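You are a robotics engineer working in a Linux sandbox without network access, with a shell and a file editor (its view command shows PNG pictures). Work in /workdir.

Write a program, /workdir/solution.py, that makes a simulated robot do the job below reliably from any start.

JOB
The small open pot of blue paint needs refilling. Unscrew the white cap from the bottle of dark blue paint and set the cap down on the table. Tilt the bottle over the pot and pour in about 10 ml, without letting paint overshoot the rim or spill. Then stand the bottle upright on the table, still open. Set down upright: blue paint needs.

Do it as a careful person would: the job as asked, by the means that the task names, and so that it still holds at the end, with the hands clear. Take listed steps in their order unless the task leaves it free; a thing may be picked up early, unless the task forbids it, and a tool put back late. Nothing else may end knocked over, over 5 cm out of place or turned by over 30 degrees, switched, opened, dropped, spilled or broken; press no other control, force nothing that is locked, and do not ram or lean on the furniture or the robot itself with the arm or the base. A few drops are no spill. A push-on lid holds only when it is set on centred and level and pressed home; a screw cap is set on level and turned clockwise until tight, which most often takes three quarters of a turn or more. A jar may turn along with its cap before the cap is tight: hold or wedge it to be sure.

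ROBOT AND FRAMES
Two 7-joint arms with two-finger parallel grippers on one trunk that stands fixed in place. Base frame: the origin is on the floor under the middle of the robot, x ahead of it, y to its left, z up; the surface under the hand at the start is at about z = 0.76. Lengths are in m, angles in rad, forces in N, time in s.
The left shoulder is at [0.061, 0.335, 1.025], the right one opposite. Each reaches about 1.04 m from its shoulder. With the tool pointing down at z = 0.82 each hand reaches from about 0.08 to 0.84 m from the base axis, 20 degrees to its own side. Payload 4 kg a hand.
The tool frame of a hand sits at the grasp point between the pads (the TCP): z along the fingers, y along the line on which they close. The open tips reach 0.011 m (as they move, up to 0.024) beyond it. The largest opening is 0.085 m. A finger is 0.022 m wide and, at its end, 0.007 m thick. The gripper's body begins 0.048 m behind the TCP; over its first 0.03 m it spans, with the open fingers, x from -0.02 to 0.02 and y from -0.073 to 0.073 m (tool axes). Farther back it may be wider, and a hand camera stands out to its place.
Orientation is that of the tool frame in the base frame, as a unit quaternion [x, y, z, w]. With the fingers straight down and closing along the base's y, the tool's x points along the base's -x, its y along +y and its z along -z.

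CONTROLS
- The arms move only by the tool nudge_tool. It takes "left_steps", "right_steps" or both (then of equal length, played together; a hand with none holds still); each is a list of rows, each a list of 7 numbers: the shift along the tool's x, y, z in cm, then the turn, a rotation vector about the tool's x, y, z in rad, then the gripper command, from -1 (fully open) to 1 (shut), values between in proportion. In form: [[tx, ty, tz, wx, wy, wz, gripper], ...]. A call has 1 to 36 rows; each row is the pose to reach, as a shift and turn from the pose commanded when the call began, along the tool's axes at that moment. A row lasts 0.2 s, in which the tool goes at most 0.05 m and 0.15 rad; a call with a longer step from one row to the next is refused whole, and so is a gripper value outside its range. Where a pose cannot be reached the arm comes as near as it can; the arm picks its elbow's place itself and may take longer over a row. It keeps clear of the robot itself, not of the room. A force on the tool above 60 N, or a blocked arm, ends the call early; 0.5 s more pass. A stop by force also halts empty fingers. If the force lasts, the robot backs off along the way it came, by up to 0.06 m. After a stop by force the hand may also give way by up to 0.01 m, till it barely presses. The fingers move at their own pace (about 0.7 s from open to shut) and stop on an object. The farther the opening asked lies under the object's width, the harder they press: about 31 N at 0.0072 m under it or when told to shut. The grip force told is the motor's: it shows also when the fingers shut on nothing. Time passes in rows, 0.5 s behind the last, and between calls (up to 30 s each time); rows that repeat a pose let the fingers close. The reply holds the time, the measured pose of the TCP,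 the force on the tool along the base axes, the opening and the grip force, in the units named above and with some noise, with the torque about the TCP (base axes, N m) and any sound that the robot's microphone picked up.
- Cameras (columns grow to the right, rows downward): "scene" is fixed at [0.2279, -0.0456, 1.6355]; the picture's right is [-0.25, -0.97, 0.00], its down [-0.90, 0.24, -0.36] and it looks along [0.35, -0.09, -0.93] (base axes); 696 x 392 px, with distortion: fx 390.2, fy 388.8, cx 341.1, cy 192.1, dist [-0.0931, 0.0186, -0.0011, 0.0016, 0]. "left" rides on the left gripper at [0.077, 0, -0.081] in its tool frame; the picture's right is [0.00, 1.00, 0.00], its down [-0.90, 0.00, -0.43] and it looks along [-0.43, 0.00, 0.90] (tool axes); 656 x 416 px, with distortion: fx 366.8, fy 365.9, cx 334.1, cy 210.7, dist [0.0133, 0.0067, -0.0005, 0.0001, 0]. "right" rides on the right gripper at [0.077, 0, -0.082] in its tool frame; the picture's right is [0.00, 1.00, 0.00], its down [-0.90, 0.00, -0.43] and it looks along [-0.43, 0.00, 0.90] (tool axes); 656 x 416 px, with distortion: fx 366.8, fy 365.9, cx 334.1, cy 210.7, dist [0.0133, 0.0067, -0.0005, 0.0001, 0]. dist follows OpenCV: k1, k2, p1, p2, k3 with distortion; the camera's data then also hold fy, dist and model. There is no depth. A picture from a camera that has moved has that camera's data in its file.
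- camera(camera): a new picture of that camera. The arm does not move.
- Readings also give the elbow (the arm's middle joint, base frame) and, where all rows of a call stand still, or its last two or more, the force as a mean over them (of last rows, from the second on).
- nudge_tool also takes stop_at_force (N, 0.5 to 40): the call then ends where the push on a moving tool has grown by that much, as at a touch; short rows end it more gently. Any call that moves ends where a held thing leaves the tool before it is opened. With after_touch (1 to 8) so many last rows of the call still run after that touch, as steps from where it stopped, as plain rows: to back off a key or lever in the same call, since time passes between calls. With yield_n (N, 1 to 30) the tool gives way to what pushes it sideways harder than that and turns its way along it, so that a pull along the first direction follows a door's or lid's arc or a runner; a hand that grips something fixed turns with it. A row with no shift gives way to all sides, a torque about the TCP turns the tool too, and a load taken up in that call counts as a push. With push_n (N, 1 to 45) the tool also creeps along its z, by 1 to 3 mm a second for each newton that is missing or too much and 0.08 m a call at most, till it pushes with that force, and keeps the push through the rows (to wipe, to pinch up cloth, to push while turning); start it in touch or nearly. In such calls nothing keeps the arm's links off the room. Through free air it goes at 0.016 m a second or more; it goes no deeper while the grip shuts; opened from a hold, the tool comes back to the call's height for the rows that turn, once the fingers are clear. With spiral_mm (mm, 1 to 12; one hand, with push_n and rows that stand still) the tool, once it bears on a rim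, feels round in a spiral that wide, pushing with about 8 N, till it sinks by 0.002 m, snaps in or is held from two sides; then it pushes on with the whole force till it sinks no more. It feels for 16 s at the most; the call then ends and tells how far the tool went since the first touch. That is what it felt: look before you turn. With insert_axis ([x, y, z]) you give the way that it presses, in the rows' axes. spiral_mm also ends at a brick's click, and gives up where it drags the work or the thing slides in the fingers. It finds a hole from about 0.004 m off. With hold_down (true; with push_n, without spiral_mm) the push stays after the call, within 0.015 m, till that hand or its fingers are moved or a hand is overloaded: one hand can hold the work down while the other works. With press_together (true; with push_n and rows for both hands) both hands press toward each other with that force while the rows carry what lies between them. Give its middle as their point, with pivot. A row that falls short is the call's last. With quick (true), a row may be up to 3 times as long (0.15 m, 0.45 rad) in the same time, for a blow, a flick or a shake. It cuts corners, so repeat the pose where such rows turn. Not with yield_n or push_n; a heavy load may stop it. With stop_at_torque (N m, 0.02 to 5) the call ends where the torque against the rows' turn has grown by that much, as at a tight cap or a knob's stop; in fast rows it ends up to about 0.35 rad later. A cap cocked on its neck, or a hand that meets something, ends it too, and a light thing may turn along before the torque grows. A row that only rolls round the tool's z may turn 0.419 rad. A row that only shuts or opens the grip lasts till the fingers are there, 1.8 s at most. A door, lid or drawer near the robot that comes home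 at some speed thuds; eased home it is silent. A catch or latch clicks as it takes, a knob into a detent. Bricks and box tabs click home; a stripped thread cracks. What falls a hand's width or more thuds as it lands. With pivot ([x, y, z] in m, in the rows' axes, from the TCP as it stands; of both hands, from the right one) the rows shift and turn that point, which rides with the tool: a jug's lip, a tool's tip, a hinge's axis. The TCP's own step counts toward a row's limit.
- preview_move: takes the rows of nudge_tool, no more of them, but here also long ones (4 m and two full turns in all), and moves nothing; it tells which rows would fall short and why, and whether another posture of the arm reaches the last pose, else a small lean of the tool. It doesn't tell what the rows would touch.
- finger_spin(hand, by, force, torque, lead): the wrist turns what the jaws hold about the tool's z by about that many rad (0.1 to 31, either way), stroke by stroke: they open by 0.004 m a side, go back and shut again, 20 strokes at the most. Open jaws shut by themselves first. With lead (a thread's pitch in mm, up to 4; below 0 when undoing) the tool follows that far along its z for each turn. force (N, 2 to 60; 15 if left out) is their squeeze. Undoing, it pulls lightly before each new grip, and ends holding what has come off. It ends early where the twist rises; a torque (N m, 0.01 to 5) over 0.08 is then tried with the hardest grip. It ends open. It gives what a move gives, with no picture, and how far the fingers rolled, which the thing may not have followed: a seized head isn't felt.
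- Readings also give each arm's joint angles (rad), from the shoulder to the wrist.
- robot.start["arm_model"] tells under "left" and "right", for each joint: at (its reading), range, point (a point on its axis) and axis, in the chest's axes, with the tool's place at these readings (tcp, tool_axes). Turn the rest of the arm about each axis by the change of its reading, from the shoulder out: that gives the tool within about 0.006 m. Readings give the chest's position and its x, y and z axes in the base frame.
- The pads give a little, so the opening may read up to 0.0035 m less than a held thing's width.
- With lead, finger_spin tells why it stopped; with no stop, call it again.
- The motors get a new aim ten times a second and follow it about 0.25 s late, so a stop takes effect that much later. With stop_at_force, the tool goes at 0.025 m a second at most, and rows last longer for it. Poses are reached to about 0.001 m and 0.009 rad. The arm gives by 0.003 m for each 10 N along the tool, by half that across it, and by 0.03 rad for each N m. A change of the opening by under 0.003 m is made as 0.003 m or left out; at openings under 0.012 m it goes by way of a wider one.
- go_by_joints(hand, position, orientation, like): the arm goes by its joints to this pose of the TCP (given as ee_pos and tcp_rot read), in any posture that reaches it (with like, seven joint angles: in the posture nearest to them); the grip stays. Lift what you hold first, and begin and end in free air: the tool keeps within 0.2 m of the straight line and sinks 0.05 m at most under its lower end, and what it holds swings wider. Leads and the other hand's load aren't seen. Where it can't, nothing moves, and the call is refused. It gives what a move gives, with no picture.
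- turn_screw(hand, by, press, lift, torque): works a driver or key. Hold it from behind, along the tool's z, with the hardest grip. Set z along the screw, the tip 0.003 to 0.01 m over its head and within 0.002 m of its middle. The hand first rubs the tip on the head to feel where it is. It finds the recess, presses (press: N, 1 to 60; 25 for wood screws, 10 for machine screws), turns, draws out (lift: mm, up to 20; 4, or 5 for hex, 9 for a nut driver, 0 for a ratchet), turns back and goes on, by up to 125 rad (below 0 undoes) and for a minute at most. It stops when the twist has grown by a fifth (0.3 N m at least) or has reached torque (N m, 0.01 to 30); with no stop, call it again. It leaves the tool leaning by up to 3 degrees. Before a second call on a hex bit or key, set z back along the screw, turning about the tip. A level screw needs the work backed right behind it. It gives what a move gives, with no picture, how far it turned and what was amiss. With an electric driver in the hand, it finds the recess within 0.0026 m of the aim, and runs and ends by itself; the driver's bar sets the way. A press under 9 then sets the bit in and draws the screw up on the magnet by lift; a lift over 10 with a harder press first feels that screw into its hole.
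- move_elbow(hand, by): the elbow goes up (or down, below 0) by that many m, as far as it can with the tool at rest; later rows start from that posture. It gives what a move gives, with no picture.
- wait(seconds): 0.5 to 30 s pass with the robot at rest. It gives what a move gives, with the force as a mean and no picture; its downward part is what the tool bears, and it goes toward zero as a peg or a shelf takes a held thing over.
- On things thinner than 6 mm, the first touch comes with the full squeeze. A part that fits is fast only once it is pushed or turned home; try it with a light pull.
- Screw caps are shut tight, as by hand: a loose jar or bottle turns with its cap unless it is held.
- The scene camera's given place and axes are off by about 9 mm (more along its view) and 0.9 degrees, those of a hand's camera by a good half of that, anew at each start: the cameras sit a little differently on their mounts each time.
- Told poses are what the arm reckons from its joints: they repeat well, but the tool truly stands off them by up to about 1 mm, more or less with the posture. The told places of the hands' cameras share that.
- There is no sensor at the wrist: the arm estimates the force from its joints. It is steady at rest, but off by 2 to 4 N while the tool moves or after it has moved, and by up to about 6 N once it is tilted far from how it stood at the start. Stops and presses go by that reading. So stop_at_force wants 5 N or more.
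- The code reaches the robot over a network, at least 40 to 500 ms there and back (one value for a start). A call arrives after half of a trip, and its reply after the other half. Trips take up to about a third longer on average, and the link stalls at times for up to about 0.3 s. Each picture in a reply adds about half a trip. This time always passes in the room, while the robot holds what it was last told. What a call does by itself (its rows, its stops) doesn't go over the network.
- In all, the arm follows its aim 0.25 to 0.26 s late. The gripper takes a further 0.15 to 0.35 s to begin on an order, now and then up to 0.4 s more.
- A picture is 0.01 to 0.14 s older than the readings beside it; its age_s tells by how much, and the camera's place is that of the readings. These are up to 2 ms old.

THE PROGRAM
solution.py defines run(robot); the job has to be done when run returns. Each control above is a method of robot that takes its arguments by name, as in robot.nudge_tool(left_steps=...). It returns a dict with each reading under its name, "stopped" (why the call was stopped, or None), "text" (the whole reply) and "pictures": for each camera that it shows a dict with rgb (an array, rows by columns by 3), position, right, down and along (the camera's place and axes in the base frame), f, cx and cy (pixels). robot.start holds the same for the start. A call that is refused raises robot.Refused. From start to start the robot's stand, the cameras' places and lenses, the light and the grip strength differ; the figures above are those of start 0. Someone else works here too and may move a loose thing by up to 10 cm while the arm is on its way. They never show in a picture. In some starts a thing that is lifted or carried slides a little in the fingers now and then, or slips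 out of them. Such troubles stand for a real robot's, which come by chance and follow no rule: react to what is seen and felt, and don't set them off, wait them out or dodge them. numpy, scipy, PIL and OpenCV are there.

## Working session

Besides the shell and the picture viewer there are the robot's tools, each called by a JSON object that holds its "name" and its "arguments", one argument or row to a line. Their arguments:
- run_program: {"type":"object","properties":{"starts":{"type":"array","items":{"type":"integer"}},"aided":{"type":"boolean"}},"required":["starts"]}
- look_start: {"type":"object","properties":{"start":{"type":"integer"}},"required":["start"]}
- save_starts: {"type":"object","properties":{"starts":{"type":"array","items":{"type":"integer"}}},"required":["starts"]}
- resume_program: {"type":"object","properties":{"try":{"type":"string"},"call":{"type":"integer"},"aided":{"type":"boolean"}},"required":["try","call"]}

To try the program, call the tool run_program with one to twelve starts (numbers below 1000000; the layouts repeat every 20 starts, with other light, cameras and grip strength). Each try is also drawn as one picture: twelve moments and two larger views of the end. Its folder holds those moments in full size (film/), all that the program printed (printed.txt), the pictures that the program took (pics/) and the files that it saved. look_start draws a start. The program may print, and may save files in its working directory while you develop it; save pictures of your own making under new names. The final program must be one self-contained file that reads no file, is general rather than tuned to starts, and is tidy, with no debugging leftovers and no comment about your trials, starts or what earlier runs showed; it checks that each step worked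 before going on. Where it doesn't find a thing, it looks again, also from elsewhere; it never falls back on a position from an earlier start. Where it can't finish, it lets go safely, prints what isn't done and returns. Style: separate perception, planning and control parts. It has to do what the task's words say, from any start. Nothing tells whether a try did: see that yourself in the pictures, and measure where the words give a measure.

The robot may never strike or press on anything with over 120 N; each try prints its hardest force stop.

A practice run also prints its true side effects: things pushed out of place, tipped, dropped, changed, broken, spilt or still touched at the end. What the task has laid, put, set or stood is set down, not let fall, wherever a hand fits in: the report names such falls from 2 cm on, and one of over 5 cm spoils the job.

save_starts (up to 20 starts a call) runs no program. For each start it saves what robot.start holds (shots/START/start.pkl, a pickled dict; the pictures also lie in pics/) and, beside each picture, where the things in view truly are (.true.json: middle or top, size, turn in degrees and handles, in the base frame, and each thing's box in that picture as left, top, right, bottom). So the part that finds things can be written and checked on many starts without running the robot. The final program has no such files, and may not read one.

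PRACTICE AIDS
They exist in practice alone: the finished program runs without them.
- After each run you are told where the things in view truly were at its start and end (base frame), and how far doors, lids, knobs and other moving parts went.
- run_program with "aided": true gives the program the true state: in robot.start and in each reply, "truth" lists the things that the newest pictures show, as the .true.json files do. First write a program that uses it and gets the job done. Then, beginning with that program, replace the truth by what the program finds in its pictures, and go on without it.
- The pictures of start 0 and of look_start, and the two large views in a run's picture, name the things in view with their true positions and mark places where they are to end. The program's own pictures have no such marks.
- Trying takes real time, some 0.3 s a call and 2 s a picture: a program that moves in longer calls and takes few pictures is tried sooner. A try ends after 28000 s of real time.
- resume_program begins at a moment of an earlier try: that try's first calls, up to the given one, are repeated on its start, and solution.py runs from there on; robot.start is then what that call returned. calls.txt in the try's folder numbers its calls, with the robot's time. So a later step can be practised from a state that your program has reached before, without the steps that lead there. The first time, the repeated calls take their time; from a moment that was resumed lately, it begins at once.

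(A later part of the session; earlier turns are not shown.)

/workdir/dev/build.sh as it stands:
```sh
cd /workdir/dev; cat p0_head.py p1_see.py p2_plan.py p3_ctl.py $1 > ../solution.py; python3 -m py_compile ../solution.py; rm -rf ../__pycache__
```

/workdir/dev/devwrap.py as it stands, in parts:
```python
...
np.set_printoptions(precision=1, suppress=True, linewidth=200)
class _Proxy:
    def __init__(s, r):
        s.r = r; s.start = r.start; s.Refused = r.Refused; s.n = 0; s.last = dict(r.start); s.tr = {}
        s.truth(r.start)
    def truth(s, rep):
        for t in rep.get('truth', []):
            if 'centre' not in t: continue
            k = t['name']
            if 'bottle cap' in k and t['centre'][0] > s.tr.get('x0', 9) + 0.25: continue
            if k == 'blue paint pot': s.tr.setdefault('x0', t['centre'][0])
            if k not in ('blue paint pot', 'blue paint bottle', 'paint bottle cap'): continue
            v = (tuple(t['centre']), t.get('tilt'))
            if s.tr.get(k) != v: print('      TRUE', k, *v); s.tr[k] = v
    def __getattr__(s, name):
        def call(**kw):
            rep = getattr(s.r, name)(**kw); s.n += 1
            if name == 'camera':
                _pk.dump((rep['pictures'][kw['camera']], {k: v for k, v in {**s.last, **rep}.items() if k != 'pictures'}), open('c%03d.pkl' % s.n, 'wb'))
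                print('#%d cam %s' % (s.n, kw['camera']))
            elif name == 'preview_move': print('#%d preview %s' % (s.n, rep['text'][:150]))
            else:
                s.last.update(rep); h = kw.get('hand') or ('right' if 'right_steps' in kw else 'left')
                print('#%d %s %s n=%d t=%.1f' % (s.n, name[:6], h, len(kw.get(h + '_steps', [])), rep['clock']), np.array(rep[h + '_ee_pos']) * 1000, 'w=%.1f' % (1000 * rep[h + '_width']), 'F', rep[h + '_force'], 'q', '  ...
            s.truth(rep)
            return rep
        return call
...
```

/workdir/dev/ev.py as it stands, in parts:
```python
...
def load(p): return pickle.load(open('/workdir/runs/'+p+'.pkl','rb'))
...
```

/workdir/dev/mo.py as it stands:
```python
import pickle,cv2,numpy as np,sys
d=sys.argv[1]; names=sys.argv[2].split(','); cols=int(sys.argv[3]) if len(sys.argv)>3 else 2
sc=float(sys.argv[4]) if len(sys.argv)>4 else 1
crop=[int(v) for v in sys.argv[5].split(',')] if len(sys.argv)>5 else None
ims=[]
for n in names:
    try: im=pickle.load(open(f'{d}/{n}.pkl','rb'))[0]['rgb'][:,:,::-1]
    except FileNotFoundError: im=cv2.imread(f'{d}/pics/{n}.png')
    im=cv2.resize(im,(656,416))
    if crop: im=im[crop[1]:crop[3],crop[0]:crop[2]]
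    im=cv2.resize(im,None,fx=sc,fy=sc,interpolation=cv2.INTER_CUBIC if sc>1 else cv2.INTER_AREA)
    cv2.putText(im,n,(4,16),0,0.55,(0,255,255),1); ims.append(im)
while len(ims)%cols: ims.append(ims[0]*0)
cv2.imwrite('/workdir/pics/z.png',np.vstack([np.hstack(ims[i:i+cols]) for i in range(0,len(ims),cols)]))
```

```bash
cd /workdir/dev && python3 - <<'E'
s=open('devwrap.py').read()
s=s.replace("class _Proxy:","""import builtins as _bi
def print(*a, **k):
    with open('log.txt', 'a') as f: _bi.print(*a, file=f)
    if a and str(a[0]).startswith(('Not done', 'Done', '!!')): _bi.print(*a)
class _Proxy:""",1)
open('devwrap.py','w').write(s)
E
sh build.sh devwrap.py; grep -v "^#.*cam" /workdir/runs/007_start1/printed.txt | sed -n 1,200p | cut -c1-170 | grep -A70 "== pour" | grep -v read_level | head -90
```

```text
== pour
#26 preview every row is in reach
#27 nudge_ left n=14 t=74.6 [622.7 -54.4 822.2] w=33.9 F [0.4, 2.2, -1.8] q 0.31 1.00 -0.11 1.15 -0.58 0.92 2.09  
      TRUE blue paint bottle (0.617, -0.062, 0.827) 52
    measure_grip (mouth [59.5 -0.3 -9.3] tiltx -10.0, 0.9444)
#30 nudge_ left n=2 t=76.2 [625.2 -52.8 815.8] w=33.9 F [0.4, 0.2, -1.2] q 0.40 0.96 -0.04 1.19 -0.50 0.83 2.05  
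      TRUE blue paint bottle (0.62, -0.061, 0.819) 60
      TRUE blue paint bottle (0.62, -0.061, 0.82) 60
    GAUGE tilt 60.0 poured 0.13
      TRUE blue paint bottle (0.62, -0.061, 0.819) 60
    measure_grip (mouth [59.1 -0.8 -9.8] tiltx -10.0, 0.9444)
#33 nudge_ left n=1 t=77.6 [625.7 -52.1 814.7] w=33.9 F [0.5, 0.7, -2.3] q 0.43 0.95 0.00 1.21 -0.52 0.81 2.06  
      TRUE blue paint bottle (0.62, -0.06, 0.818) 62
    GAUGE tilt 62.0 poured 0.26
#35 nudge_ left n=1 t=78.5 [626.1 -51.8 814.1] w=33.9 F [0.3, 1.0, -1.8] q 0.46 0.94 0.02 1.22 -0.50 0.79 2.04  
      TRUE blue paint bottle (0.62, -0.06, 0.817) 64
    GAUGE tilt 64.0 poured 0.26
#37 nudge_ left n=1 t=79.6 [626.5 -51.7 812.7] w=33.9 F [0.2, 0.9, -2.4] q 0.48 0.94 0.05 1.23 -0.48 0.78 2.02  
      TRUE blue paint bottle (0.621, -0.06, 0.815) 66
    GAUGE tilt 66.0 poured 0.24
      TRUE blue paint bottle (0.62, -0.06, 0.815) 66
    measure_grip (mouth [59.4 -0.2 -9.2] tiltx -9.3, 0.9352)
#40 nudge_ left n=1 t=81.0 [627.2 -51.9 811.9] w=33.9 F [1.1, 1.1, -1.5] q 0.50 0.94 0.07 1.23 -0.47 0.77 2.00  
      TRUE blue paint bottle (0.621, -0.06, 0.814) 67
    GAUGE tilt 68.0 poured 0.16
#42 nudge_ left n=1 t=82.0 [628.1 -51.5 811.1] w=33.9 F [0.0, 0.2, -2.0] q 0.53 0.93 0.09 1.23 -0.44 0.75 1.98  
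      TRUE blue paint bottle (0.622, -0.06, 0.813) 70
    GAUGE tilt 70.0 poured 0.27
#44 nudge_ left n=1 t=83.0 [627.3 -50.9 811.3] w=33.9 F [-0.3, 1.1, -1.2] q 0.56 0.92 0.11 1.25 -0.43 0.73 1.97  
      TRUE blue paint bottle (0.621, -0.059, 0.813) 71
    GAUGE tilt 72.0 poured 0.28
      TRUE blue paint bottle (0.622, -0.059, 0.813) 71
    measure_grip (mouth [59.5 -0.9 -9.4] tiltx -9.8, 0.9352)
#47 nudge_ left n=1 t=84.4 [627.1 -49.9 810.1] w=33.9 F [0.9, 0.4, -0.6] q 0.59 0.92 0.14 1.26 -0.40 0.72 1.94  
      TRUE blue paint bottle (0.621, -0.058, 0.811) 74
    GAUGE tilt 74.0 poured 0.23
#49 nudge_ left n=1 t=85.4 [627.6 -49.6 810.6] w=33.9 F [0.9, 0.7, -2.2] q 0.62 0.91 0.17 1.26 -0.38 0.71 1.91  
      TRUE blue paint bottle (0.622, -0.058, 0.811) 76
    GAUGE tilt 76.0 poured 0.31
#51 nudge_ left n=1 t=86.3 [627.3 -49.5 810.4] w=33.9 F [1.4, 0.8, -0.8] q 0.66 0.91 0.19 1.28 -0.36 0.68 1.89  
      TRUE blue paint bottle (0.621, -0.058, 0.811) 78
    GAUGE tilt 78.0 poured 0.24
    measure_grip (mouth [59.7 -0.6 -9.6] tiltx -10.3, 0.9259)
#54 nudge_ left n=1 t=87.8 [627.7 -50.2 809.3] w=33.9 F [0.6, 1.6, -1.6] q 0.70 0.91 0.23 1.29 -0.33 0.67 1.85  
      TRUE blue paint bottle (0.621, -0.058, 0.809) 80
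    GAUGE tilt 80.0 poured 0.26
#56 nudge_ left n=1 t=88.7 [627.8 -50.  810.8] w=33.9 F [1.3, 2.5, -2.1] q 0.73 0.91 0.26 1.29 -0.31 0.66 1.83  
      TRUE blue paint bottle (0.622, -0.058, 0.81) 82
    GAUGE tilt 82.0 poured 0.21
#58 nudge_ left n=1 t=89.7 [627.9 -49.8 811.8] w=33.9 F [1.1, 0.9, -1.0] q 0.77 0.91 0.30 1.29 -0.29 0.66 1.80  
      TRUE blue paint bottle (0.622, -0.058, 0.811) 85
      TRUE blue paint bottle (0.622, -0.058, 0.811) 84
    GAUGE tilt 84.0 poured 0.23
    measure_grip (mouth [59.3 -0.1 -9.4] tiltx -9.8, 0.9537)
#61 nudge_ left n=1 t=91.1 [628.  -49.9 813.4] w=33.9 F [1.4, 1.3, -1.8] q 0.79 0.91 0.32 1.29 -0.27 0.66 1.78  
      TRUE blue paint bottle (0.622, -0.058, 0.812) 86
      TRUE blue paint bottle (0.622, -0.059, 0.812) 86
```

{"name": "run_program", "arguments": {
  "starts": [2,3,4,5,6,7],
  "aided": true
}}

```text
start 2: the program ran to its end; ended at 131 s after 98 calls; force stops 0; side effects: none; picture: runs/008_start2/film.png
truly, at the start (base frame, m): blue paint bottle middle [0.54, 0.05, 0.81], turned -90.0 degrees; blue paint pot middle [0.54, -0.1, 0.774], turned -90.0 degrees; craft table top [0.77, -0.1, 0.76], turned -90.0 degrees; paint bottle cap middle [0.54, 0.05, 0.856], turned -90.0 degrees; turntable plate middle [0.73, -0.37, 0.788], turned to -0.0 degrees (shut 0.0, open 360.0); painting turntable middle [0.73, -0.37, 0.77], turned -90.0 degrees; small mixing cup middle [0.695, 0.245, 0.78], turned -90.0 degrees; cotton swab middle [0.791, -0.285, 0.762], turned -100.0 degrees; slate blue oval stone middle [0.778, -0.12, 0.77], turned -87.0 degrees; cotton swab middle [0.813, -0.285, 0.762], turned -93.0 degrees; black round stone middle [0.7, -0.53, 0.77], turned -82.0 degrees; paper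 towel middle [0.788, -0.088, 0.76], its own corners [[0.657, 0.06, 0.76], [0.639, -0.219, 0.76], [0.919, -0.237, 0.76], [0.937, 0.043, 0.76]], 100% lying open; cotton swab middle [0.835, -0.285, 0.762], turned -86.0 degrees
truly, at the end (base frame, m): blue paint bottle middle [0.54, 0.049, 0.81], turned -90.0 degrees; blue paint pot middle [0.54, -0.1, 0.774], turned -90.0 degrees; craft table top [0.77, -0.1, 0.76], turned -90.0 degrees; paint bottle cap middle [0.411, 0.04, 0.767], turned -90.0 degrees; small mixing cup middle [0.695, 0.245, 0.78], turned -90.0 degrees; turntable plate middle [0.73, -0.37, 0.788], turned to -0.0 degrees (shut 0.0, open 360.0); slate blue oval stone middle [0.778, -0.12, 0.77], turned -87.0 degrees; painting turntable middle [0.73, -0.37, 0.77], turned -90.0 degrees; cotton swab middle [0.791, -0.285, 0.762], turned -100.0 degrees; paper towel middle [0.788, -0.088, 0.76], its own corners [[0.657, 0.06, 0.76], [0.639, -0.219, 0.76], [0.919, -0.237, 0.76], [0.937, 0.043, 0.76]], 100% lying open; pink pot lid middle [0.8, 0.235, 0.784], turned -90.0 degrees; cotton swab middle [0.813, -0.285, 0.762], turned -93.0 degrees; paint bottle cap middle [0.865, 0.125, 0.856], turned -78.0 degrees; pink paint pot middle [0.8, 0.235, 0.773], turned -90.0 degrees; bare oval cement stone middle [0.7, 0.36, 0.769], turned -102.0 degrees; wooden stirring stick middle [0.753, 0.32, 0.761], turned -94.0 degrees
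truly, parts that move: turntable plate turns from 0 (shut) to 360 (open) degrees: -0 at the start, -0 to -0 on the way, -0 at the end; left table drawer slides from 0 (shut) to 320 (open) mm: 0 at the start, 0 to 0 on the way, 0 at the end

start 3: the program ran to its end; ended at 151 s after 109 calls; force stops 0; side effects: none; picture: runs/008_start3/film.png
truly, at the start (base frame, m): blue paint bottle middle [0.49, 0.0, 0.81], turned -90.0 degrees; blue paint pot middle [0.49, -0.15, 0.774], turned -90.0 degrees; craft table top [0.72, -0.15, 0.76], turned -90.0 degrees; paint bottle cap middle [0.49, 0.0, 0.856], turned -90.0 degrees; small mixing cup middle [0.645, 0.195, 0.78], turned -90.0 degrees; bare oval cement stone middle [0.65, 0.31, 0.769], turned -102.0 degrees; wooden stirring stick middle [0.703, 0.27, 0.761], turned -94.0 degrees; pink pot lid middle [0.75, 0.185, 0.784], turned -90.0 degrees; pink paint pot middle [0.75, 0.185, 0.773], turned -90.0 degrees; paint bottle cap middle [0.815, 0.075, 0.856], turned -78.0 degrees; teal pot lid middle [0.765, 0.26, 0.784], turned -90.0 degrees; rough round cement cast middle [0.655, 0.41, 0.77], turned -60.0 degrees
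truly, at the end (base frame, m): blue paint bottle middle [0.488, -0.002, 0.81], turned -90.0 degrees; blue paint pot middle [0.49, -0.15, 0.774], turned -90.0 degrees; craft table top [0.72, -0.15, 0.76], turned -90.0 degrees; paint bottle cap middle [0.416, -0.105, 0.767], turned -90.0 degrees; small mixing cup middle [0.645, 0.195, 0.78], turned -90.0 degrees; slate blue oval stone middle [0.728, -0.17, 0.77], turned -87.0 degrees; turntable plate middle [0.68, -0.42, 0.788], turned to -0.0 degrees (shut 0.0, open 360.0); painting turntable middle [0.68, -0.42, 0.77], turned -90.0 degrees; cotton swab middle [0.741, -0.335, 0.762], turned -100.0 degrees; paper towel middle [0.738, -0.138, 0.76], its own corners [[0.607, 0.01, 0.76], [0.589, -0.269, 0.76], [0.869, -0.287, 0.76], [0.887, -0.007, 0.76]], 100% lying open; cotton swab middle [0.763, -0.335, 0.762], turned -93.0 degrees; pink pot lid middle [0.75, 0.185, 0.784], turned -90.0 degrees; paint bottle cap middle [0.815, 0.075, 0.856], turned -78.0 degrees; pink paint pot middle [0.75, 0.185, 0.773], turned -90.0 degrees; bare oval cement stone middle [0.65, 0.31, 0.769], turned -102.0 degrees; cotton swab middle [0.785, -0.335, 0.762], turned -86.0 degrees
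truly, parts that move: turntable plate turns from 0 (shut) to 360 (open) degrees: -0 at the start, -0 to -0 on the way, -0 at the end

start 4: the program ran to its end; ended at 130 s after 108 calls; force stops 0; side effects: none; picture: runs/008_start4/film.png
truly, at the start (base frame, m): blue paint bottle middle [0.59, 0.05, 0.81], turned -90.0 degrees; blue paint pot middle [0.59, -0.1, 0.774], turned -90.0 degrees; craft table top [0.82, -0.1, 0.76], turned -90.0 degrees; paint bottle cap middle [0.59, 0.05, 0.856], turned -90.0 degrees; turntable plate middle [0.78, -0.37, 0.788], turned to -0.0 degrees (shut 0.0, open 360.0); painting turntable middle [0.78, -0.37, 0.77], turned -90.0 degrees
truly, at the end (base frame, m): blue paint bottle middle [0.589, 0.047, 0.81], turned -90.0 degrees; blue paint pot middle [0.59, -0.1, 0.774], turned -90.0 degrees; craft table top [0.82, -0.1, 0.76], turned -90.0 degrees; paint bottle cap middle [0.465, 0.01, 0.767], turned -90.0 degrees; small mixing cup middle [0.745, 0.245, 0.78], turned -90.0 degrees; turntable plate middle [0.78, -0.37, 0.788], turned to -0.0 degrees (shut 0.0, open 360.0); slate blue oval stone middle [0.828, -0.12, 0.77], turned -87.0 degrees; painting turntable middle [0.78, -0.37, 0.77], turned -90.0 degrees; cotton swab middle [0.841, -0.285, 0.762], turned -100.0 degrees; paper towel middle [0.838, -0.088, 0.76], its own corners [[0.707, 0.06, 0.76], [0.689, -0.219, 0.76], [0.969, -0.237, 0.76], [0.987, 0.043, 0.76]], 100% lying open; pink pot lid middle [0.85, 0.235, 0.784], turned -90.0 degrees; cotton swab middle [0.863, -0.285, 0.762], turned -93.0 degrees; paint bottle cap middle [0.915, 0.125, 0.856], turned -78.0 degrees; pink paint pot middle [0.85, 0.235, 0.773], turned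 -90.0 degrees; bare oval cement stone middle [0.75, 0.36, 0.769], turned -102.0 degrees; cotton swab middle [0.885, -0.285, 0.762], turned -86.0 degrees
truly, parts that move: turntable plate turns from 0 (shut) to 360 (open) degrees: -0 at the start, -0 to -0 on the way, -0 at the end; left table drawer slides from 0 (shut) to 320 (open) mm: 0 at the start, 0 to 0 on the way, 0 at the end

start 5: the program ran to its end; ended at 165 s after 102 calls; force stops 0; side effects: none; picture: runs/008_start5/film.png
truly, at the start (base frame, m): blue paint bottle middle [0.54, 0.05, 0.81], turned -90.0 degrees; blue paint pot middle [0.54, -0.1, 0.774], turned -90.0 degrees; craft table top [0.77, -0.1, 0.76], turned -90.0 degrees; paint bottle cap middle [0.54, 0.05, 0.856], turned -90.0 degrees; turntable plate middle [0.73, -0.37, 0.788], turned to -0.0 degrees (shut 0.0, open 360.0); painting turntable middle [0.73, -0.37, 0.77], turned -90.0 degrees; slate blue oval stone middle [0.778, -0.12, 0.77], turned -87.0 degrees; cotton swab middle [0.791, -0.285, 0.762], turned -100.0 degrees; paper towel middle [0.788, -0.088, 0.76], its own corners [[0.657, 0.061, 0.76], [0.639, -0.219, 0.76], [0.919, -0.237, 0.76], [0.937, 0.043, 0.76]], 100% lying open; cotton swab middle [0.813, -0.285, 0.762], turned -93.0 degrees; small mixing cup middle [0.695, 0.245, 0.78], turned -90.0 degrees; cotton swab middle [0.835, -0.285, 0.762], turned -86.0 degrees
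truly, at the end (base frame, m): blue paint bottle middle [0.537, 0.049, 0.81], turned -95.0 degrees; blue paint pot middle [0.54, -0.1, 0.774], turned -90.0 degrees; craft table top [0.77, -0.1, 0.76], turned -90.0 degrees; paint bottle cap middle [0.421, -0.005, 0.767], turned -91.0 degrees; small mixing cup middle [0.695, 0.245, 0.78], turned -90.0 degrees; slate blue oval stone middle [0.778, -0.12, 0.77], turned -87.0 degrees; turntable plate middle [0.73, -0.37, 0.788], turned to -0.0 degrees (shut 0.0, open 360.0); painting turntable middle [0.73, -0.37, 0.77], turned -90.0 degrees; cotton swab middle [0.791, -0.285, 0.762], turned -100.0 degrees; paper towel middle [0.788, -0.088, 0.76], its own corners [[0.657, 0.061, 0.76], [0.639, -0.219, 0.76], [0.919, -0.237, 0.76], [0.937, 0.043, 0.76]], 100% lying open; pink pot lid middle [0.8, 0.235, 0.784], turned -90.0 degrees; cotton swab middle [0.813, -0.285, 0.762], turned -93.0 degrees; paint bottle cap middle [0.865, 0.125, 0.856], turned -78.0 degrees; pink paint pot middle [0.8, 0.235, 0.773], turned -90.0 degrees; bare oval cement stone middle [0.7, 0.36, 0.769], turned -102.0 degrees; wooden stirring stick middle [0.753, 0.32, 0.761], turned -94.0 degrees
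truly, parts that move: turntable plate turns from 0 (shut) to 360 (open) degrees: -0 at the start, -0 to -0 on the way, -0 at the end; left table drawer slides from 0 (shut) to 320 (open) mm: 0 at the start, 0 to 0 on the way, 0 at the end

start 6: the program ran to its end; ended at 166 s after 106 calls; force stops 0; side effects: none; picture: runs/008_start6/film.png
truly, at the start (base frame, m): blue paint bottle middle [0.49, 0.0, 0.81], turned -90.0 degrees; blue paint pot middle [0.49, -0.15, 0.774], turned -90.0 degrees; craft table top [0.72, -0.15, 0.76], turned -90.0 degrees; paint bottle cap middle [0.49, 0.0, 0.856], turned -90.0 degrees; small mixing cup middle [0.645, 0.195, 0.78], turned -90.0 degrees; turntable plate middle [0.68, -0.42, 0.788], turned to -0.0 degrees (shut 0.0, open 360.0); slate blue oval stone middle [0.728, -0.17, 0.77], turned -87.0 degrees; painting turntable middle [0.68, -0.42, 0.77], turned -90.0 degrees; cotton swab middle [0.741, -0.335, 0.762], turned -100.0 degrees; paper towel middle [0.738, -0.138, 0.76], its own corners [[0.607, 0.01, 0.76], [0.589, -0.269, 0.76], [0.869, -0.287, 0.76], [0.887, -0.007, 0.76]], 100% lying open; cotton swab middle [0.763, -0.335, 0.762], turned -93.0 degrees; bare oval cement stone middle [0.65, 0.31, 0.769], turned -102.0 degrees; pink pot lid middle [0.75, 0.185, 0.784], turned -90.0 degrees; cotton swab middle [0.785, -0.335, 0.762], turned -86.0 degrees; paint bottle cap middle [0.815, 0.075, 0.856], turned -78.0 degrees; pink and white dotting tool middle [0.803, -0.206, 0.766], turned 4.0 degrees
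truly, at the end (base frame, m): blue paint bottle middle [0.489, 0.003, 0.81], turned -90.0 degrees; blue paint pot middle [0.49, -0.15, 0.774], turned -90.0 degrees; craft table top [0.72, -0.15, 0.76], turned -90.0 degrees; paint bottle cap middle [0.375, -0.061, 0.767], turned -89.0 degrees; small mixing cup middle [0.645, 0.195, 0.78], turned -90.0 degrees; slate blue oval stone middle [0.728, -0.17, 0.77], turned -87.0 degrees; turntable plate middle [0.68, -0.42, 0.788], turned to -0.0 degrees (shut 0.0, open 360.0); painting turntable middle [0.68, -0.42, 0.77], turned -90.0 degrees; cotton swab middle [0.741, -0.335, 0.762], turned -100.0 degrees; paper towel middle [0.738, -0.138, 0.76], its own corners [[0.607, 0.01, 0.76], [0.589, -0.269, 0.76], [0.869, -0.287, 0.76], [0.887, -0.007, 0.76]], 100% lying open; pink pot lid middle [0.75, 0.185, 0.784], turned -90.0 degrees; cotton swab middle [0.763, -0.335, 0.762], turned -93.0 degrees; paint bottle cap middle [0.815, 0.075, 0.856], turned -78.0 degrees; pink paint pot middle [0.75, 0.185, 0.773], turned -90.0 degrees; bare oval cement stone middle [0.65, 0.31, 0.769], turned -102.0 degrees; wooden stirring stick middle [0.703, 0.27, 0.761], turned -94.0 degrees
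truly, parts that move: turntable plate turns from 0 (shut) to 360 (open) degrees: -0 at the start, -0 to -0 on the way, -0 at the end

start 7: the program ran to its end; ended at 133 s after 102 calls; force stops 0; side effects: none; picture: runs/008_start7/film.png
truly, at the start (base frame, m): blue paint bottle middle [0.59, 0.05, 0.81], turned -90.0 degrees; blue paint pot middle [0.59, -0.1, 0.774], turned -90.0 degrees; craft table top [0.82, -0.1, 0.76], turned -90.0 degrees; paint bottle cap middle [0.59, 0.05, 0.856], turned -90.0 degrees; small mixing cup middle [0.745, 0.245, 0.78], turned -90.0 degrees; bare oval cement stone middle [0.75, 0.36, 0.769], turned -102.0 degrees; left table drawer middle [0.619, 0.28, 0.659], slid to 0.0 (shut 0.0, open 0.32); wooden stirring stick middle [0.803, 0.32, 0.761], turned -94.0 degrees; pink pot lid middle [0.85, 0.235, 0.784], turned -90.0 degrees; pink paint pot middle [0.85, 0.235, 0.773], turned -90.0 degrees; rough round cement cast middle [0.755, 0.46, 0.77], turned -60.0 degrees; teal pot lid middle [0.865, 0.31, 0.784], turned -90.0 degrees; paint bottle cap middle [0.915, 0.125, 0.856], turned -78.0 degrees
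truly, at the end (base frame, m): blue paint bottle middle [0.589, 0.048, 0.81], turned -90.0 degrees; blue paint pot middle [0.59, -0.1, 0.774], turned -90.0 degrees; craft table top [0.82, -0.1, 0.76], turned -90.0 degrees; paint bottle cap middle [0.459, 0.025, 0.767], turned -90.0 degrees; small mixing cup middle [0.745, 0.245, 0.78], turned -90.0 degrees; turntable plate middle [0.78, -0.37, 0.788], turned to -0.0 degrees (shut 0.0, open 360.0); slate blue oval stone middle [0.828, -0.12, 0.77], turned -87.0 degrees; painting turntable middle [0.78, -0.37, 0.77], turned -90.0 degrees; cotton swab middle [0.841, -0.285, 0.762], turned -100.0 degrees; paper towel middle [0.838, -0.088, 0.76], its own corners [[0.707, 0.06, 0.76], [0.689, -0.219, 0.76], [0.969, -0.237, 0.76], [0.987, 0.043, 0.76]], 100% lying open; pink pot lid middle [0.85, 0.235, 0.784], turned -90.0 degrees; cotton swab middle [0.863, -0.285, 0.762], turned -93.0 degrees; paint bottle cap middle [0.915, 0.125, 0.856], turned -78.0 degrees; pink paint pot middle [0.85, 0.235, 0.773], turned -90.0 degrees; cotton swab middle [0.885, -0.285, 0.762], turned -86.0 degrees; wooden stirring stick middle [0.803, 0.32, 0.761], turned -94.0 degrees
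truly, parts that move: left table drawer slides from 0 (shut) to 320 (open) mm: 0 at the start, 0 to 0 on the way, 0 at the end; turntable plate turns from 0 (shut) to 360 (open) degrees: -0 at the start, -0 to -0 on the way, -0 at the end
```

```bash
cd /workdir/runs; cat > /workdir/dev/g.sh <<'E'
for d in "$@"; do echo "=== $d"; awk '/^#.* t=/{match($0,/t=[0-9.]+/); t=substr($0,RSTART+2,RLENGTH-2)} /GAUGE/{printf "%s:%s(%s) ", $3,$5,t} /Not done/{print}' $d/log.txt | sed 's/\.0:/:/g'; echo; done
E
sh /workdir/dev/g.sh 008_start*; ls 008_start2
```

```text
=== 008_start2
60:0.12(79.1) 62:0.05(80.8) 64:-0.07(81.9) 66:0.12(83.2) 68:0.12(84.9) 70:-0.07(86.1) 72:0.07(87.3) 74:0.10(89.0) 76:0.11(90.3) 78:0.03(92.3) 80:-0.03(94.0) 82:0.10(95.2) 84:0.03(96.4) 86:0.10(98.1) 88:0.09(100.0) 90:0.23(101.2) 92:0.20(102.9) 94:1.62(104.1) 94:2.06(104.1) 94:2.57(104.1) 94:2.86(104.1) 94:3.30(104.1) 94:3.84(104.1) 94:4.08(104.1) 96:5.21(107.1) 96:5.75(107.1) 96:6.19(107.1) 96:6.50(107.1) 96:7.21(107.1) 96:7.30(107.1) 98:9.01(109.8) 73:10.34(111.5) 73:11.29(115.5) 
=== 008_start3
60:-0.00(83.8) 62:-0.02(85.9) 64:-0.01(87.4) 66:-0.10(88.9) 68:-0.22(91.0) 70:-0.16(92.5) 72:0.01(93.9) 74:-0.19(96.0) 76:-0.21(97.5) 78:-0.11(99.2) 80:-0.17(101.4) 82:-0.12(102.8) 84:-0.29(104.3) 86:-0.25(106.4) 88:-0.25(107.9) 90:-0.18(109.3) 92:-0.25(111.6) 94:0.67(113.1) 94:0.82(113.1) 96:0.96(115.0) 98:0.07(116.6) 100:0.93(118.0) 100:1.35(118.0) 100:1.76(118.0) 100:2.14(118.0) 100:2.58(118.0) 100:3.03(118.0) 100:3.24(118.0) 102:4.21(122.3) 102:4.73(122.3) 102:5.11(122.3) 102:5.42(122.3) 102:5.70(122.3) 102:6.33(122.3) 102:6.68(122.3) 102:6.66(122.3) 104:7.68(127.0) 104:8.03(127.0) 104:8.67(127.0) 79:10.89(129.9) 79:10.92(134.2) 
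=== 008_start4
60:0.16(79.0) 62:0.06(80.5) 64:0.04(81.7) 66:0.03(82.8) 68:0.21(84.4) 70:0.20(85.5) 72:0.23(86.7) 74:0.21(88.3) 76:0.24(89.4) 78:0.06(90.5) 80:0.20(92.2) 82:0.21(93.2) 84:0.14(94.7) 86:0.15(96.3) 88:0.08(97.4) 90:0.08(98.7) 92:0.01(100.3) 94:-0.68(101.4) 96:0.56(102.5) 96:1.02(102.5) 96:1.29(102.5) 96:1.67(102.5) 96:1.99(102.5) 96:2.28(102.5) 96:2.74(102.5) 96:2.96(102.5) 98:4.11(105.3) 98:4.53(105.3) 98:4.90(105.3) 98:5.26(105.3) 98:5.52(105.3) 98:5.78(105.3) 98:6.15(105.3) 98:6.43(105.3) 98:6.79(105.3) 98:6.96(105.3) 100:7.94(108.7) 100:8.39(108.7) 100:8.77(108.7) 100:9.10(108.7) 75:10.18(111.2) 75:11.10(115.2) 
=== 008_start5
60:0.17(87.9) 62:0.16(90.6) 64:-0.01(92.4) 66:0.15(95.1) 68:0.17(98.6) 70:0.14(100.4) 72:0.06(102.4) 74:0.13(105.1) 76:0.27(106.9) 78:0.38(108.7) 80:0.12(110.7) 82:0.29(112.6) 84:0.04(114.5) 86:0.11(117.2) 88:0.04(119.2) 90:0.12(121.0) 92:0.02(123.7) 94:0.06(125.5) 96:-0.09(127.2) 98:0.17(129.9) 98:1.74(129.9) 98:2.77(129.9) 98:3.74(129.9) 98:4.63(129.9) 98:5.24(129.9) 98:6.05(129.9) 98:6.45(129.9) 98:6.88(129.9) 98:7.24(129.9) 98:7.55(129.9) 98:8.01(129.9) 98:8.47(129.9) 98:8.67(129.9) 100:9.78(140.5) 75:10.81(142.9) 75:11.70(147.5) 
=== 008_start6
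60:0.09(87.8) 62:0.11(90.4) 64:0.08(92.2) 66:0.03(94.0) 68:0.07(96.5) 70:0.13(98.4) 72:0.08(100.2) 74:0.06(102.8) 76:0.15(105.6) 78:0.08(107.5) 80:0.13(110.9) 82:0.10(112.6) 84:0.04(114.4) 86:0.11(117.0) 88:0.12(118.8) 90:0.02(120.6) 92:-0.82(123.4) 94:0.06(125.2) 94:0.69(125.2) 94:1.07(125.2) 94:1.61(125.2) 94:2.07(125.2) 94:2.39(125.2) 94:2.82(125.2) 94:3.10(125.2) 94:3.41(125.2) 94:3.69(125.2) 94:3.88(125.2) 96:4.74(133.6) 96:5.06(133.6) 96:5.41(133.6) 96:5.82(133.6) 96:6.27(133.6) 96:6.44(133.6) 98:7.45(138.4) 98:8.04(138.4) 98:8.52(138.4) 98:8.91(138.4) 98:9.29(138.4) 73:11.31(143.4) 73:11.40(148.0) 
=== 008_start7
60:0.04(80.5) 62:0.05(82.2) 64:0.09(83.4) 66:0.08(84.6) 68:0.12(86.4) 70:0.05(87.6) 72:0.10(88.9) 74:0.15(90.7) 76:0.13(91.9) 78:0.19(93.1) 80:0.21(94.8) 82:0.05(96.0) 84:0.04(97.4) 86:0.11(99.2) 88:0.16(100.5) 90:0.07(101.7) 92:-0.18(103.7) 94:1.66(104.9) 94:2.19(104.9) 94:2.75(104.9) 94:3.07(104.9) 94:3.60(104.9) 94:4.09(104.9) 94:4.46(104.9) 94:4.77(104.9) 94:5.15(104.9) 94:5.45(104.9) 94:5.76(104.9) 94:6.15(104.9) 94:6.36(104.9) 96:7.42(110.0) 96:7.94(110.0) 96:8.30(110.0) 96:8.50(110.0) 98:9.90(112.2) 73:11.25(114.1) 73:12.21(118.1) 
c003.pkl
c005.pkl
c007.pkl
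c009.pkl
c012.pkl
c017.pkl
c023.pkl
c025.pkl
c028.pkl
c029.pkl
c031.pkl
c032.pkl
c034.pkl
c036.pkl
c038.pkl
c039.pkl
c041.pkl
c043.pkl
c045.pkl
c046.pkl
c048.pkl
c050.pkl
c052.pkl
c053.pkl
c055.pkl
c057.pkl
c059.pkl
c060.pkl
c062.pkl
c064.pkl
c066.pkl
c067.pkl
c069.pkl
c071.pkl
c072.pkl
c073.pkl
c074.pkl
c075.pkl
c076.pkl
c077.pkl
c079.pkl
c080.pkl
c081.pkl
c082.pkl
c083.pkl
c084.pkl
c086.pkl
c088.pkl
c090.pkl
c093.pkl
calls.txt
film
film.png
log.txt
pics
printed.txt
solution.py
```

```bash
cd /workdir/runs; grep -A200 "GAUGE tilt 90.0" 008_start7/log.txt | grep -v "TRUE\|read_level" | cut -c1-120 | paste - - | head -40; cat 008_start7/calls.txt | sed -n 66,100p | cut -c1-100
```

```text
    GAUGE tilt 90.0 poured 0.07	#67 cam left
    measure_grip (mouth [60.1 -0.  -9.5] tiltx -10.9, 0.8796)	#68 nudge_ left n=1 t=103.7 [630.5 -50.7 819.7] w=34.1 F [0.4, 0.5, -1.6] q 0.72 0.90 0.07 1.27 0.27 0.68 1.36  
#69 cam right	    GAUGE tilt 92.0 poured -0.18
#70 nudge_ left n=1 t=104.9 [630.6 -51.6 822.8] w=34.1 F [0.7, 0.3, -1.4] q 0.76 0.90 0.10 1.27 0.29 0.68 1.32  	#71 cam right
    GAUGE tilt 94.0 poured 1.66	#72 cam right
    GAUGE tilt 94.0 poured 2.19	#73 cam right
    GAUGE tilt 94.0 poured 2.75	#74 cam right
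    GAUGE tilt 94.0 poured 3.07	#75 cam right
    GAUGE tilt 94.0 poured 3.60	#76 cam right
    GAUGE tilt 94.0 poured 4.09	#77 cam right
    GAUGE tilt 94.0 poured 4.46	#78 cam right
    GAUGE tilt 94.0 poured 4.77	#79 cam right
    GAUGE tilt 94.0 poured 5.15	#80 cam right
    GAUGE tilt 94.0 poured 5.45	#81 cam right
    GAUGE tilt 94.0 poured 5.76	#82 cam right
    GAUGE tilt 94.0 poured 6.15	#83 cam right
    GAUGE tilt 94.0 poured 6.36	#84 nudge_ left n=1 t=110.0 [629.8 -52.  824.6] w=34.1 F [0.9, -0.8, -0.7] q 0.80 0.91 0.15 1.27 0.29 0.68 1.32  
#85 cam right	    GAUGE tilt 96.0 poured 7.42
#86 cam right	    GAUGE tilt 96.0 poured 7.94
#87 cam right	    GAUGE tilt 96.0 poured 8.30
#88 cam right	    GAUGE tilt 96.0 poured 8.50
#89 nudge_ left n=1 t=112.2 [629.9 -51.9 826.2] w=34.1 F [1.2, -1.5, -0.2] q 0.83 0.91 0.18 1.28 0.31 0.68 1.30  	#90 cam right
    GAUGE tilt 98.0 poured 9.90	#91 nudge_ left n=4 t=114.1 [631.3 -50.6 809.1] w=34.1 F [0.0, -0.2, -0.6] q 0.41 0.94 -0.22 1.23 0.05 0.69 1.62  
#92 cam right	    GAUGE tilt 73.0 poured 11.25
#93 wait left n=0 t=118.1 [631.3 -50.6 809.5] w=34.1 F [-0.4, -0.3, -0.5] q 0.41 0.94 -0.22 1.23 0.05 0.69 1.62  	#94 cam right
    GAUGE tilt 73.0 poured 12.21	== stand_bottle
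#95 nudge_ left n=4 t=119.9 [625.5 -57.6 819.7] w=34.1 F [0.9, 0.3, -1.2] q 0.14 1.08 -0.51 1.11 -0.15 0.85 1.84  	#96 nudge_ left n=13 t=123.2 [587.7  50.8 819.5] w=34.1 F [1.2, -0.8, -4.6] q -0.54 1.51 -0.95 1.46 -0.54 0.77 2.25  
#97 cam left	    measure_grip (mouth [59.4 -0.8 -8.7] tiltx -9.0, 0.9537)
#98 nudge_ left n=3 t=125.0 [586.4  49.1 804.7] w=34.1 F [0.2, -0.7, -4.0] q -0.54 1.57 -0.95 1.43 -0.53 0.79 2.29  	#99 nudge_ left n=10 t=127.2 [587.2  49.1 800.1] w=34.1 F [1.4, -0.3, -3.0] q -0.54 1.58 -0.95 1.42 -0.53 0.79 2.29 stop
#100 nudge_ left n=1 t=128.9 [587.2  49.2 800. ] w=85.2 F [1.4, -0.2, -3.4] q -0.54 1.58 -0.95 1.42 -0.53 0.79 2.29  	#101 nudge_ left n=11 t=131.8 [586.9 109.2 949.5] w=85.2 F [0.6, -0.6, -4.4] q -0.67 1.28 -1.01 1.51 -0.57 0.92 2.09  
#102 nudge_ right n=4 t=133.3 [ 589.3 -198.7  932.3] w=85.2 F [0.3, 3.0, -2.0] q -0.65 0.98 -0.79 1.46 -0.40 1.03 1.90  	
66 102.0 s camera
67 102.4 s camera
68 103.7 s nudge_tool
69 103.9 s camera
70 104.9 s nudge_tool
71 105.1 s camera
72 105.5 s camera
73 105.8 s camera
74 106.1 s camera
75 106.4 s camera
76 106.7 s camera
77 107.0 s camera
78 107.3 s camera
79 107.6 s camera
80 108.0 s camera
81 108.3 s camera
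82 108.6 s camera
83 108.9 s camera
84 110.0 s nudge_tool
85 110.2 s camera
86 110.5 s camera
87 110.8 s camera
88 111.2 s camera
89 112.2 s nudge_tool
90 112.3 s camera
91 114.1 s nudge_tool
92 114.3 s camera
93 118.1 s wait
94 118.3 s camera
95 119.9 s nudge_tool
96 123.2 s nudge_tool
97 123.3 s camera
98 125.0 s nudge_tool
99 127.2 s nudge_tool
100 128.9 s nudge_tool
```

```bash
cd /workdir/runs; python3 ../dev/mo.py 008_start7 c066,c069,c071,c076,c083,c088,c090,c092,c094 3 2 200,30,470,230
```

```text
(no output)
```

View /workdir/pics/z.png

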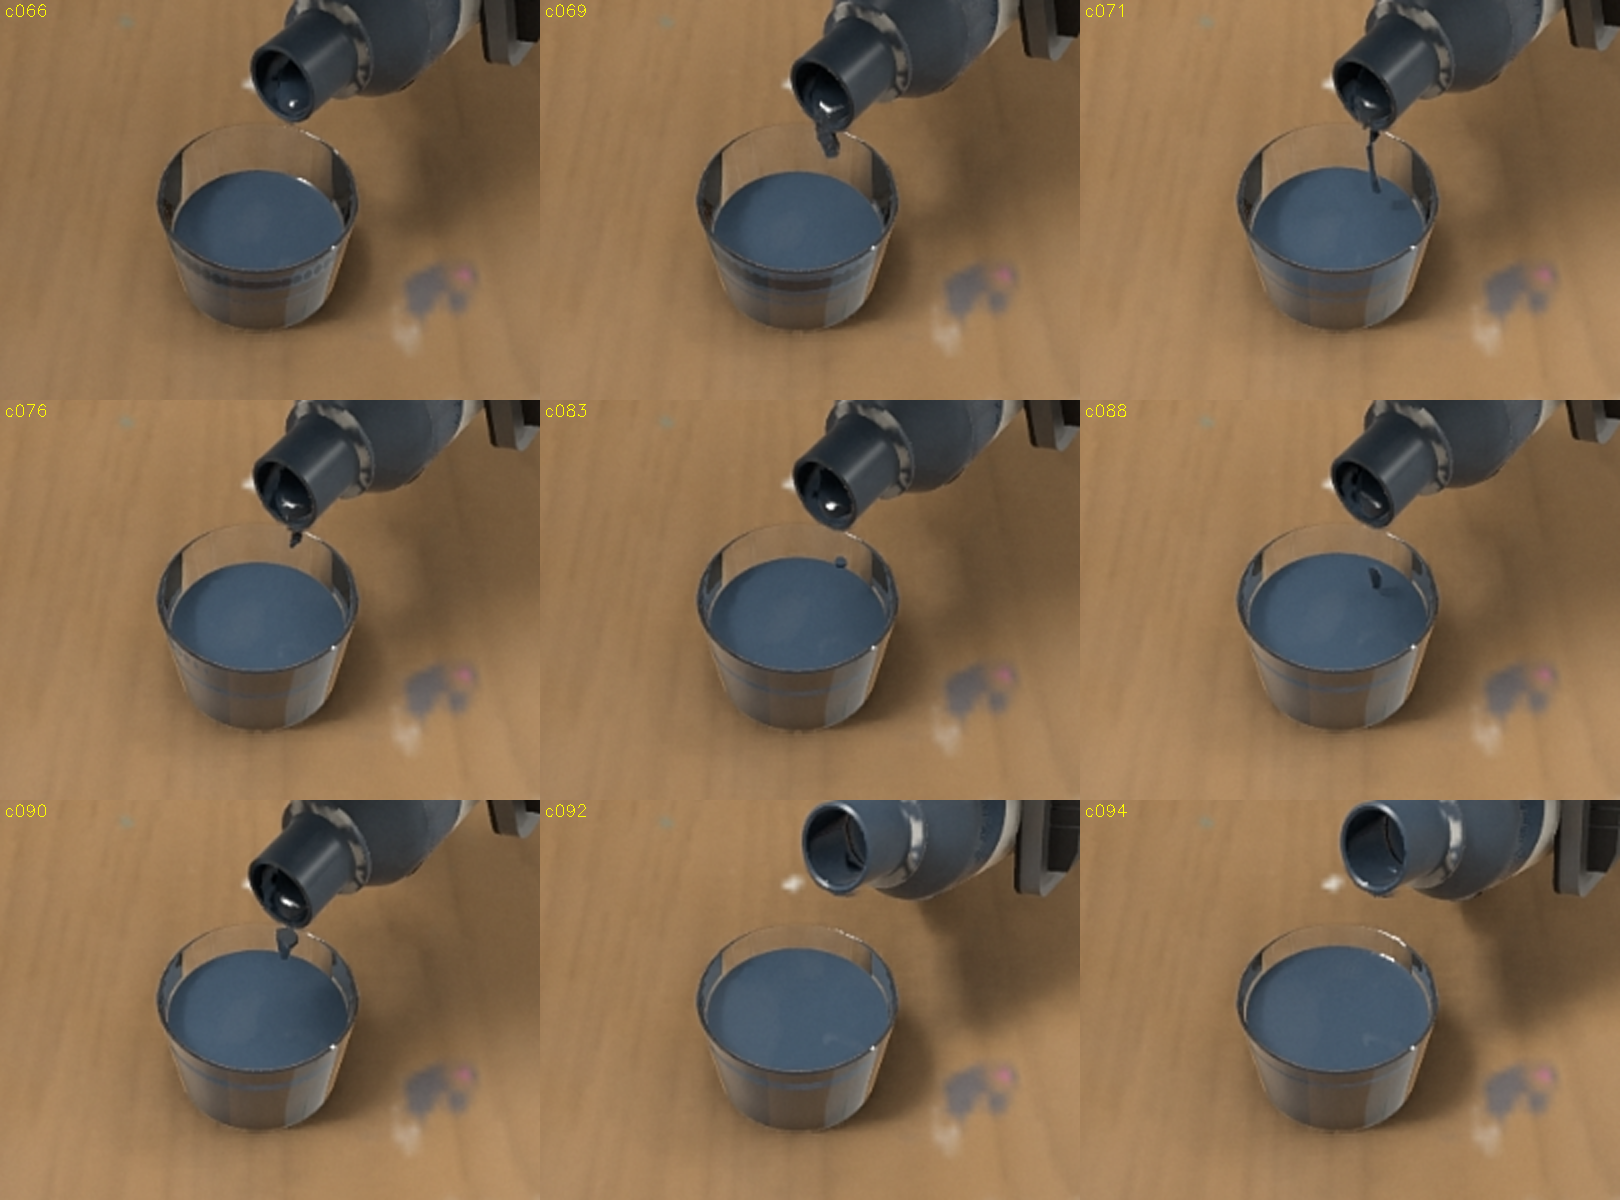

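```bash
cd /workdir/runs; for s in 2 3 4 5 6 7; do echo == $s; grep "find_pot\|mount_err" 008_start$s/log.txt | cut -c1-90| tail -5; grep "TRUE blue paint pot" 008_start$s/log.txt; grep -B8 "GAUGE tilt 94.0" 008_start$s/log.txt | grep "TRUE\|measure_g\|nudge" | head -3 | cut -c1-100; done; python3 - <<'E'
import pickle
p,r=pickle.load(open('008_start7/c071.pkl','rb'))
for t in r['truth']: 
    if 'paint' in t['name'] and 'blue' in t['name']: print(t)
E
```

```text
== 2
    measure_mount_error [-1.5  1.8  4.8]
    measure_mount_error [-0.3 -4.4 -5.4]
    find_pot ([535.5 -98.3], 0.0124, 1.0000)
    find_pot ([ 536.7 -103. ], 0.0127, 1.0000)
    find_pot ([539.  -98.4], 0.0146, 1.0000)
      TRUE blue paint pot (0.54, -0.1, 0.774) 0
      TRUE blue paint bottle (0.576, -0.058, 0.818) 92
#70 nudge_ left n=1 t=104.1 [582.3 -50.7 819.5] w=34.0 F [-1.1, -0.7, 0.3] q 0.95 0.85 0.38 1.46 -0.
      TRUE blue paint bottle (0.576, -0.058, 0.819) 94
== 3
    measure_mount_error [ 2.7 -3.1 -7.1]
    measure_mount_error [ 5.   1.9 -3.5]
    find_pot ([ 492.3 -146.2], 0.0135, 1.0000)
    find_pot ([ 487.9 -150.2], 0.0126, 0.9861)
    find_pot ([ 490.3 -148.4], 0.0139, 1.0000)
      TRUE blue paint pot (0.49, -0.15, 0.774) 0
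#70 nudge_ left n=1 t=113.1 [ 535.6 -107.6  818.1] w=34.1 F [-1.5, -0.6, 0.1] q 0.86 0.82 0.14 1.45 
      TRUE blue paint bottle (0.528, -0.114, 0.816) 86
      TRUE blue paint bottle (0.528, -0.113, 0.815) 86
== 4
    measure_mount_error [2.4 0.4 6.6]
    measure_mount_error [-0.6  2.1 -0.9]
    find_pot ([591.  -99.3], 0.0141, 0.9167)
    find_pot ([ 588.9 -102.9], 0.0130, 0.9306)
    find_pot ([589.7 -99. ], 0.0138, 1.0000)
      TRUE blue paint pot (0.59, -0.1, 0.774) 0
      TRUE blue paint bottle (0.625, -0.058, 0.817) 91
#70 nudge_ left n=1 t=101.4 [630.5 -50.1 821.1] w=34.0 F [-0.3, 1.8, -1.6] q 0.90 0.92 0.41 1.28 -0.
      TRUE blue paint bottle (0.625, -0.058, 0.82) 94
== 5
    measure_mount_error [ 6.2  5.8 -1.8]
    measure_mount_error [ 2.  -2.2 -3.8]
    find_pot ([537.6 -94.1], 0.0113, 1.0000)
    find_pot ([ 541.  -103.7], 0.0122, 0.9444)
    find_pot ([539.1 -99.8], 0.0128, 1.0000)
      TRUE blue paint pot (0.54, -0.1, 0.774) 0
      TRUE blue paint bottle (0.575, -0.06, 0.818) 91
#69 nudge_ left n=1 t=125.5 [579.2 -54.4 821.8] w=34.1 F [-0.8, 0.2, -0.2] q 0.98 0.85 0.42 1.46 -0.
      TRUE blue paint bottle (0.574, -0.06, 0.819) 93
== 6
    measure_mount_error [ 1.1 -2.  -2.1]
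    measure_mount_error [ 1.3  4.9 10. ]
    find_pot ([ 489.7 -148.5], 0.0122, 1.0000)
    find_pot ([ 492.4 -151.3], 0.0123, 0.9583)
    find_pot ([ 490.4 -149.1], 0.0137, 1.0000)
      TRUE blue paint pot (0.49, -0.15, 0.774) 0
      TRUE blue paint bottle (0.53, -0.114, 0.817) 91
#70 nudge_ left n=1 t=125.2 [ 537.1 -106.8  821.3] w=34.0 F [0.8, 0.9, -0.1] q 1.10 0.86 0.46 1.46 -
      TRUE blue paint bottle (0.53, -0.114, 0.819) 93
== 7
    measure_mount_error [ 3.  -0.4  5.4]
    measure_mount_error [3.3 1.2 3.9]
    find_pot ([ 588.9 -100.1], 0.0144, 0.9167)
    find_pot ([ 589.9 -105.1], 0.0139, 1.0000)
    find_pot ([ 591.  -100.3], 0.0136, 1.0000)
      TRUE blue paint pot (0.59, -0.1, 0.774) 0
#70 nudge_ left n=1 t=104.9 [630.6 -51.6 822.8] w=34.1 F [0.7, 0.3, -1.4] q 0.76 0.90 0.10 1.27 0.29
      TRUE blue paint bottle (0.627, -0.058, 0.819) 94
      TRUE blue paint bottle (0.627, -0.058, 0.818) 94
{'name': 'blue paint bottle', 'centre': [0.627, -0.058, 0.818], 'size': [0.034, 0.034, 0.1], 'yaw': -25.0, 'tilt': 94, 'foot_top_z': [0.793, 0.844]}
{'name': 'blue paint pot', 'centre': [0.59, -0.1, 0.774], 'size': [0.048, 0.047, 0.028], 'yaw': -90.0, 'tilt': 0, 'foot_top_z': [0.76, 0.788]}
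```

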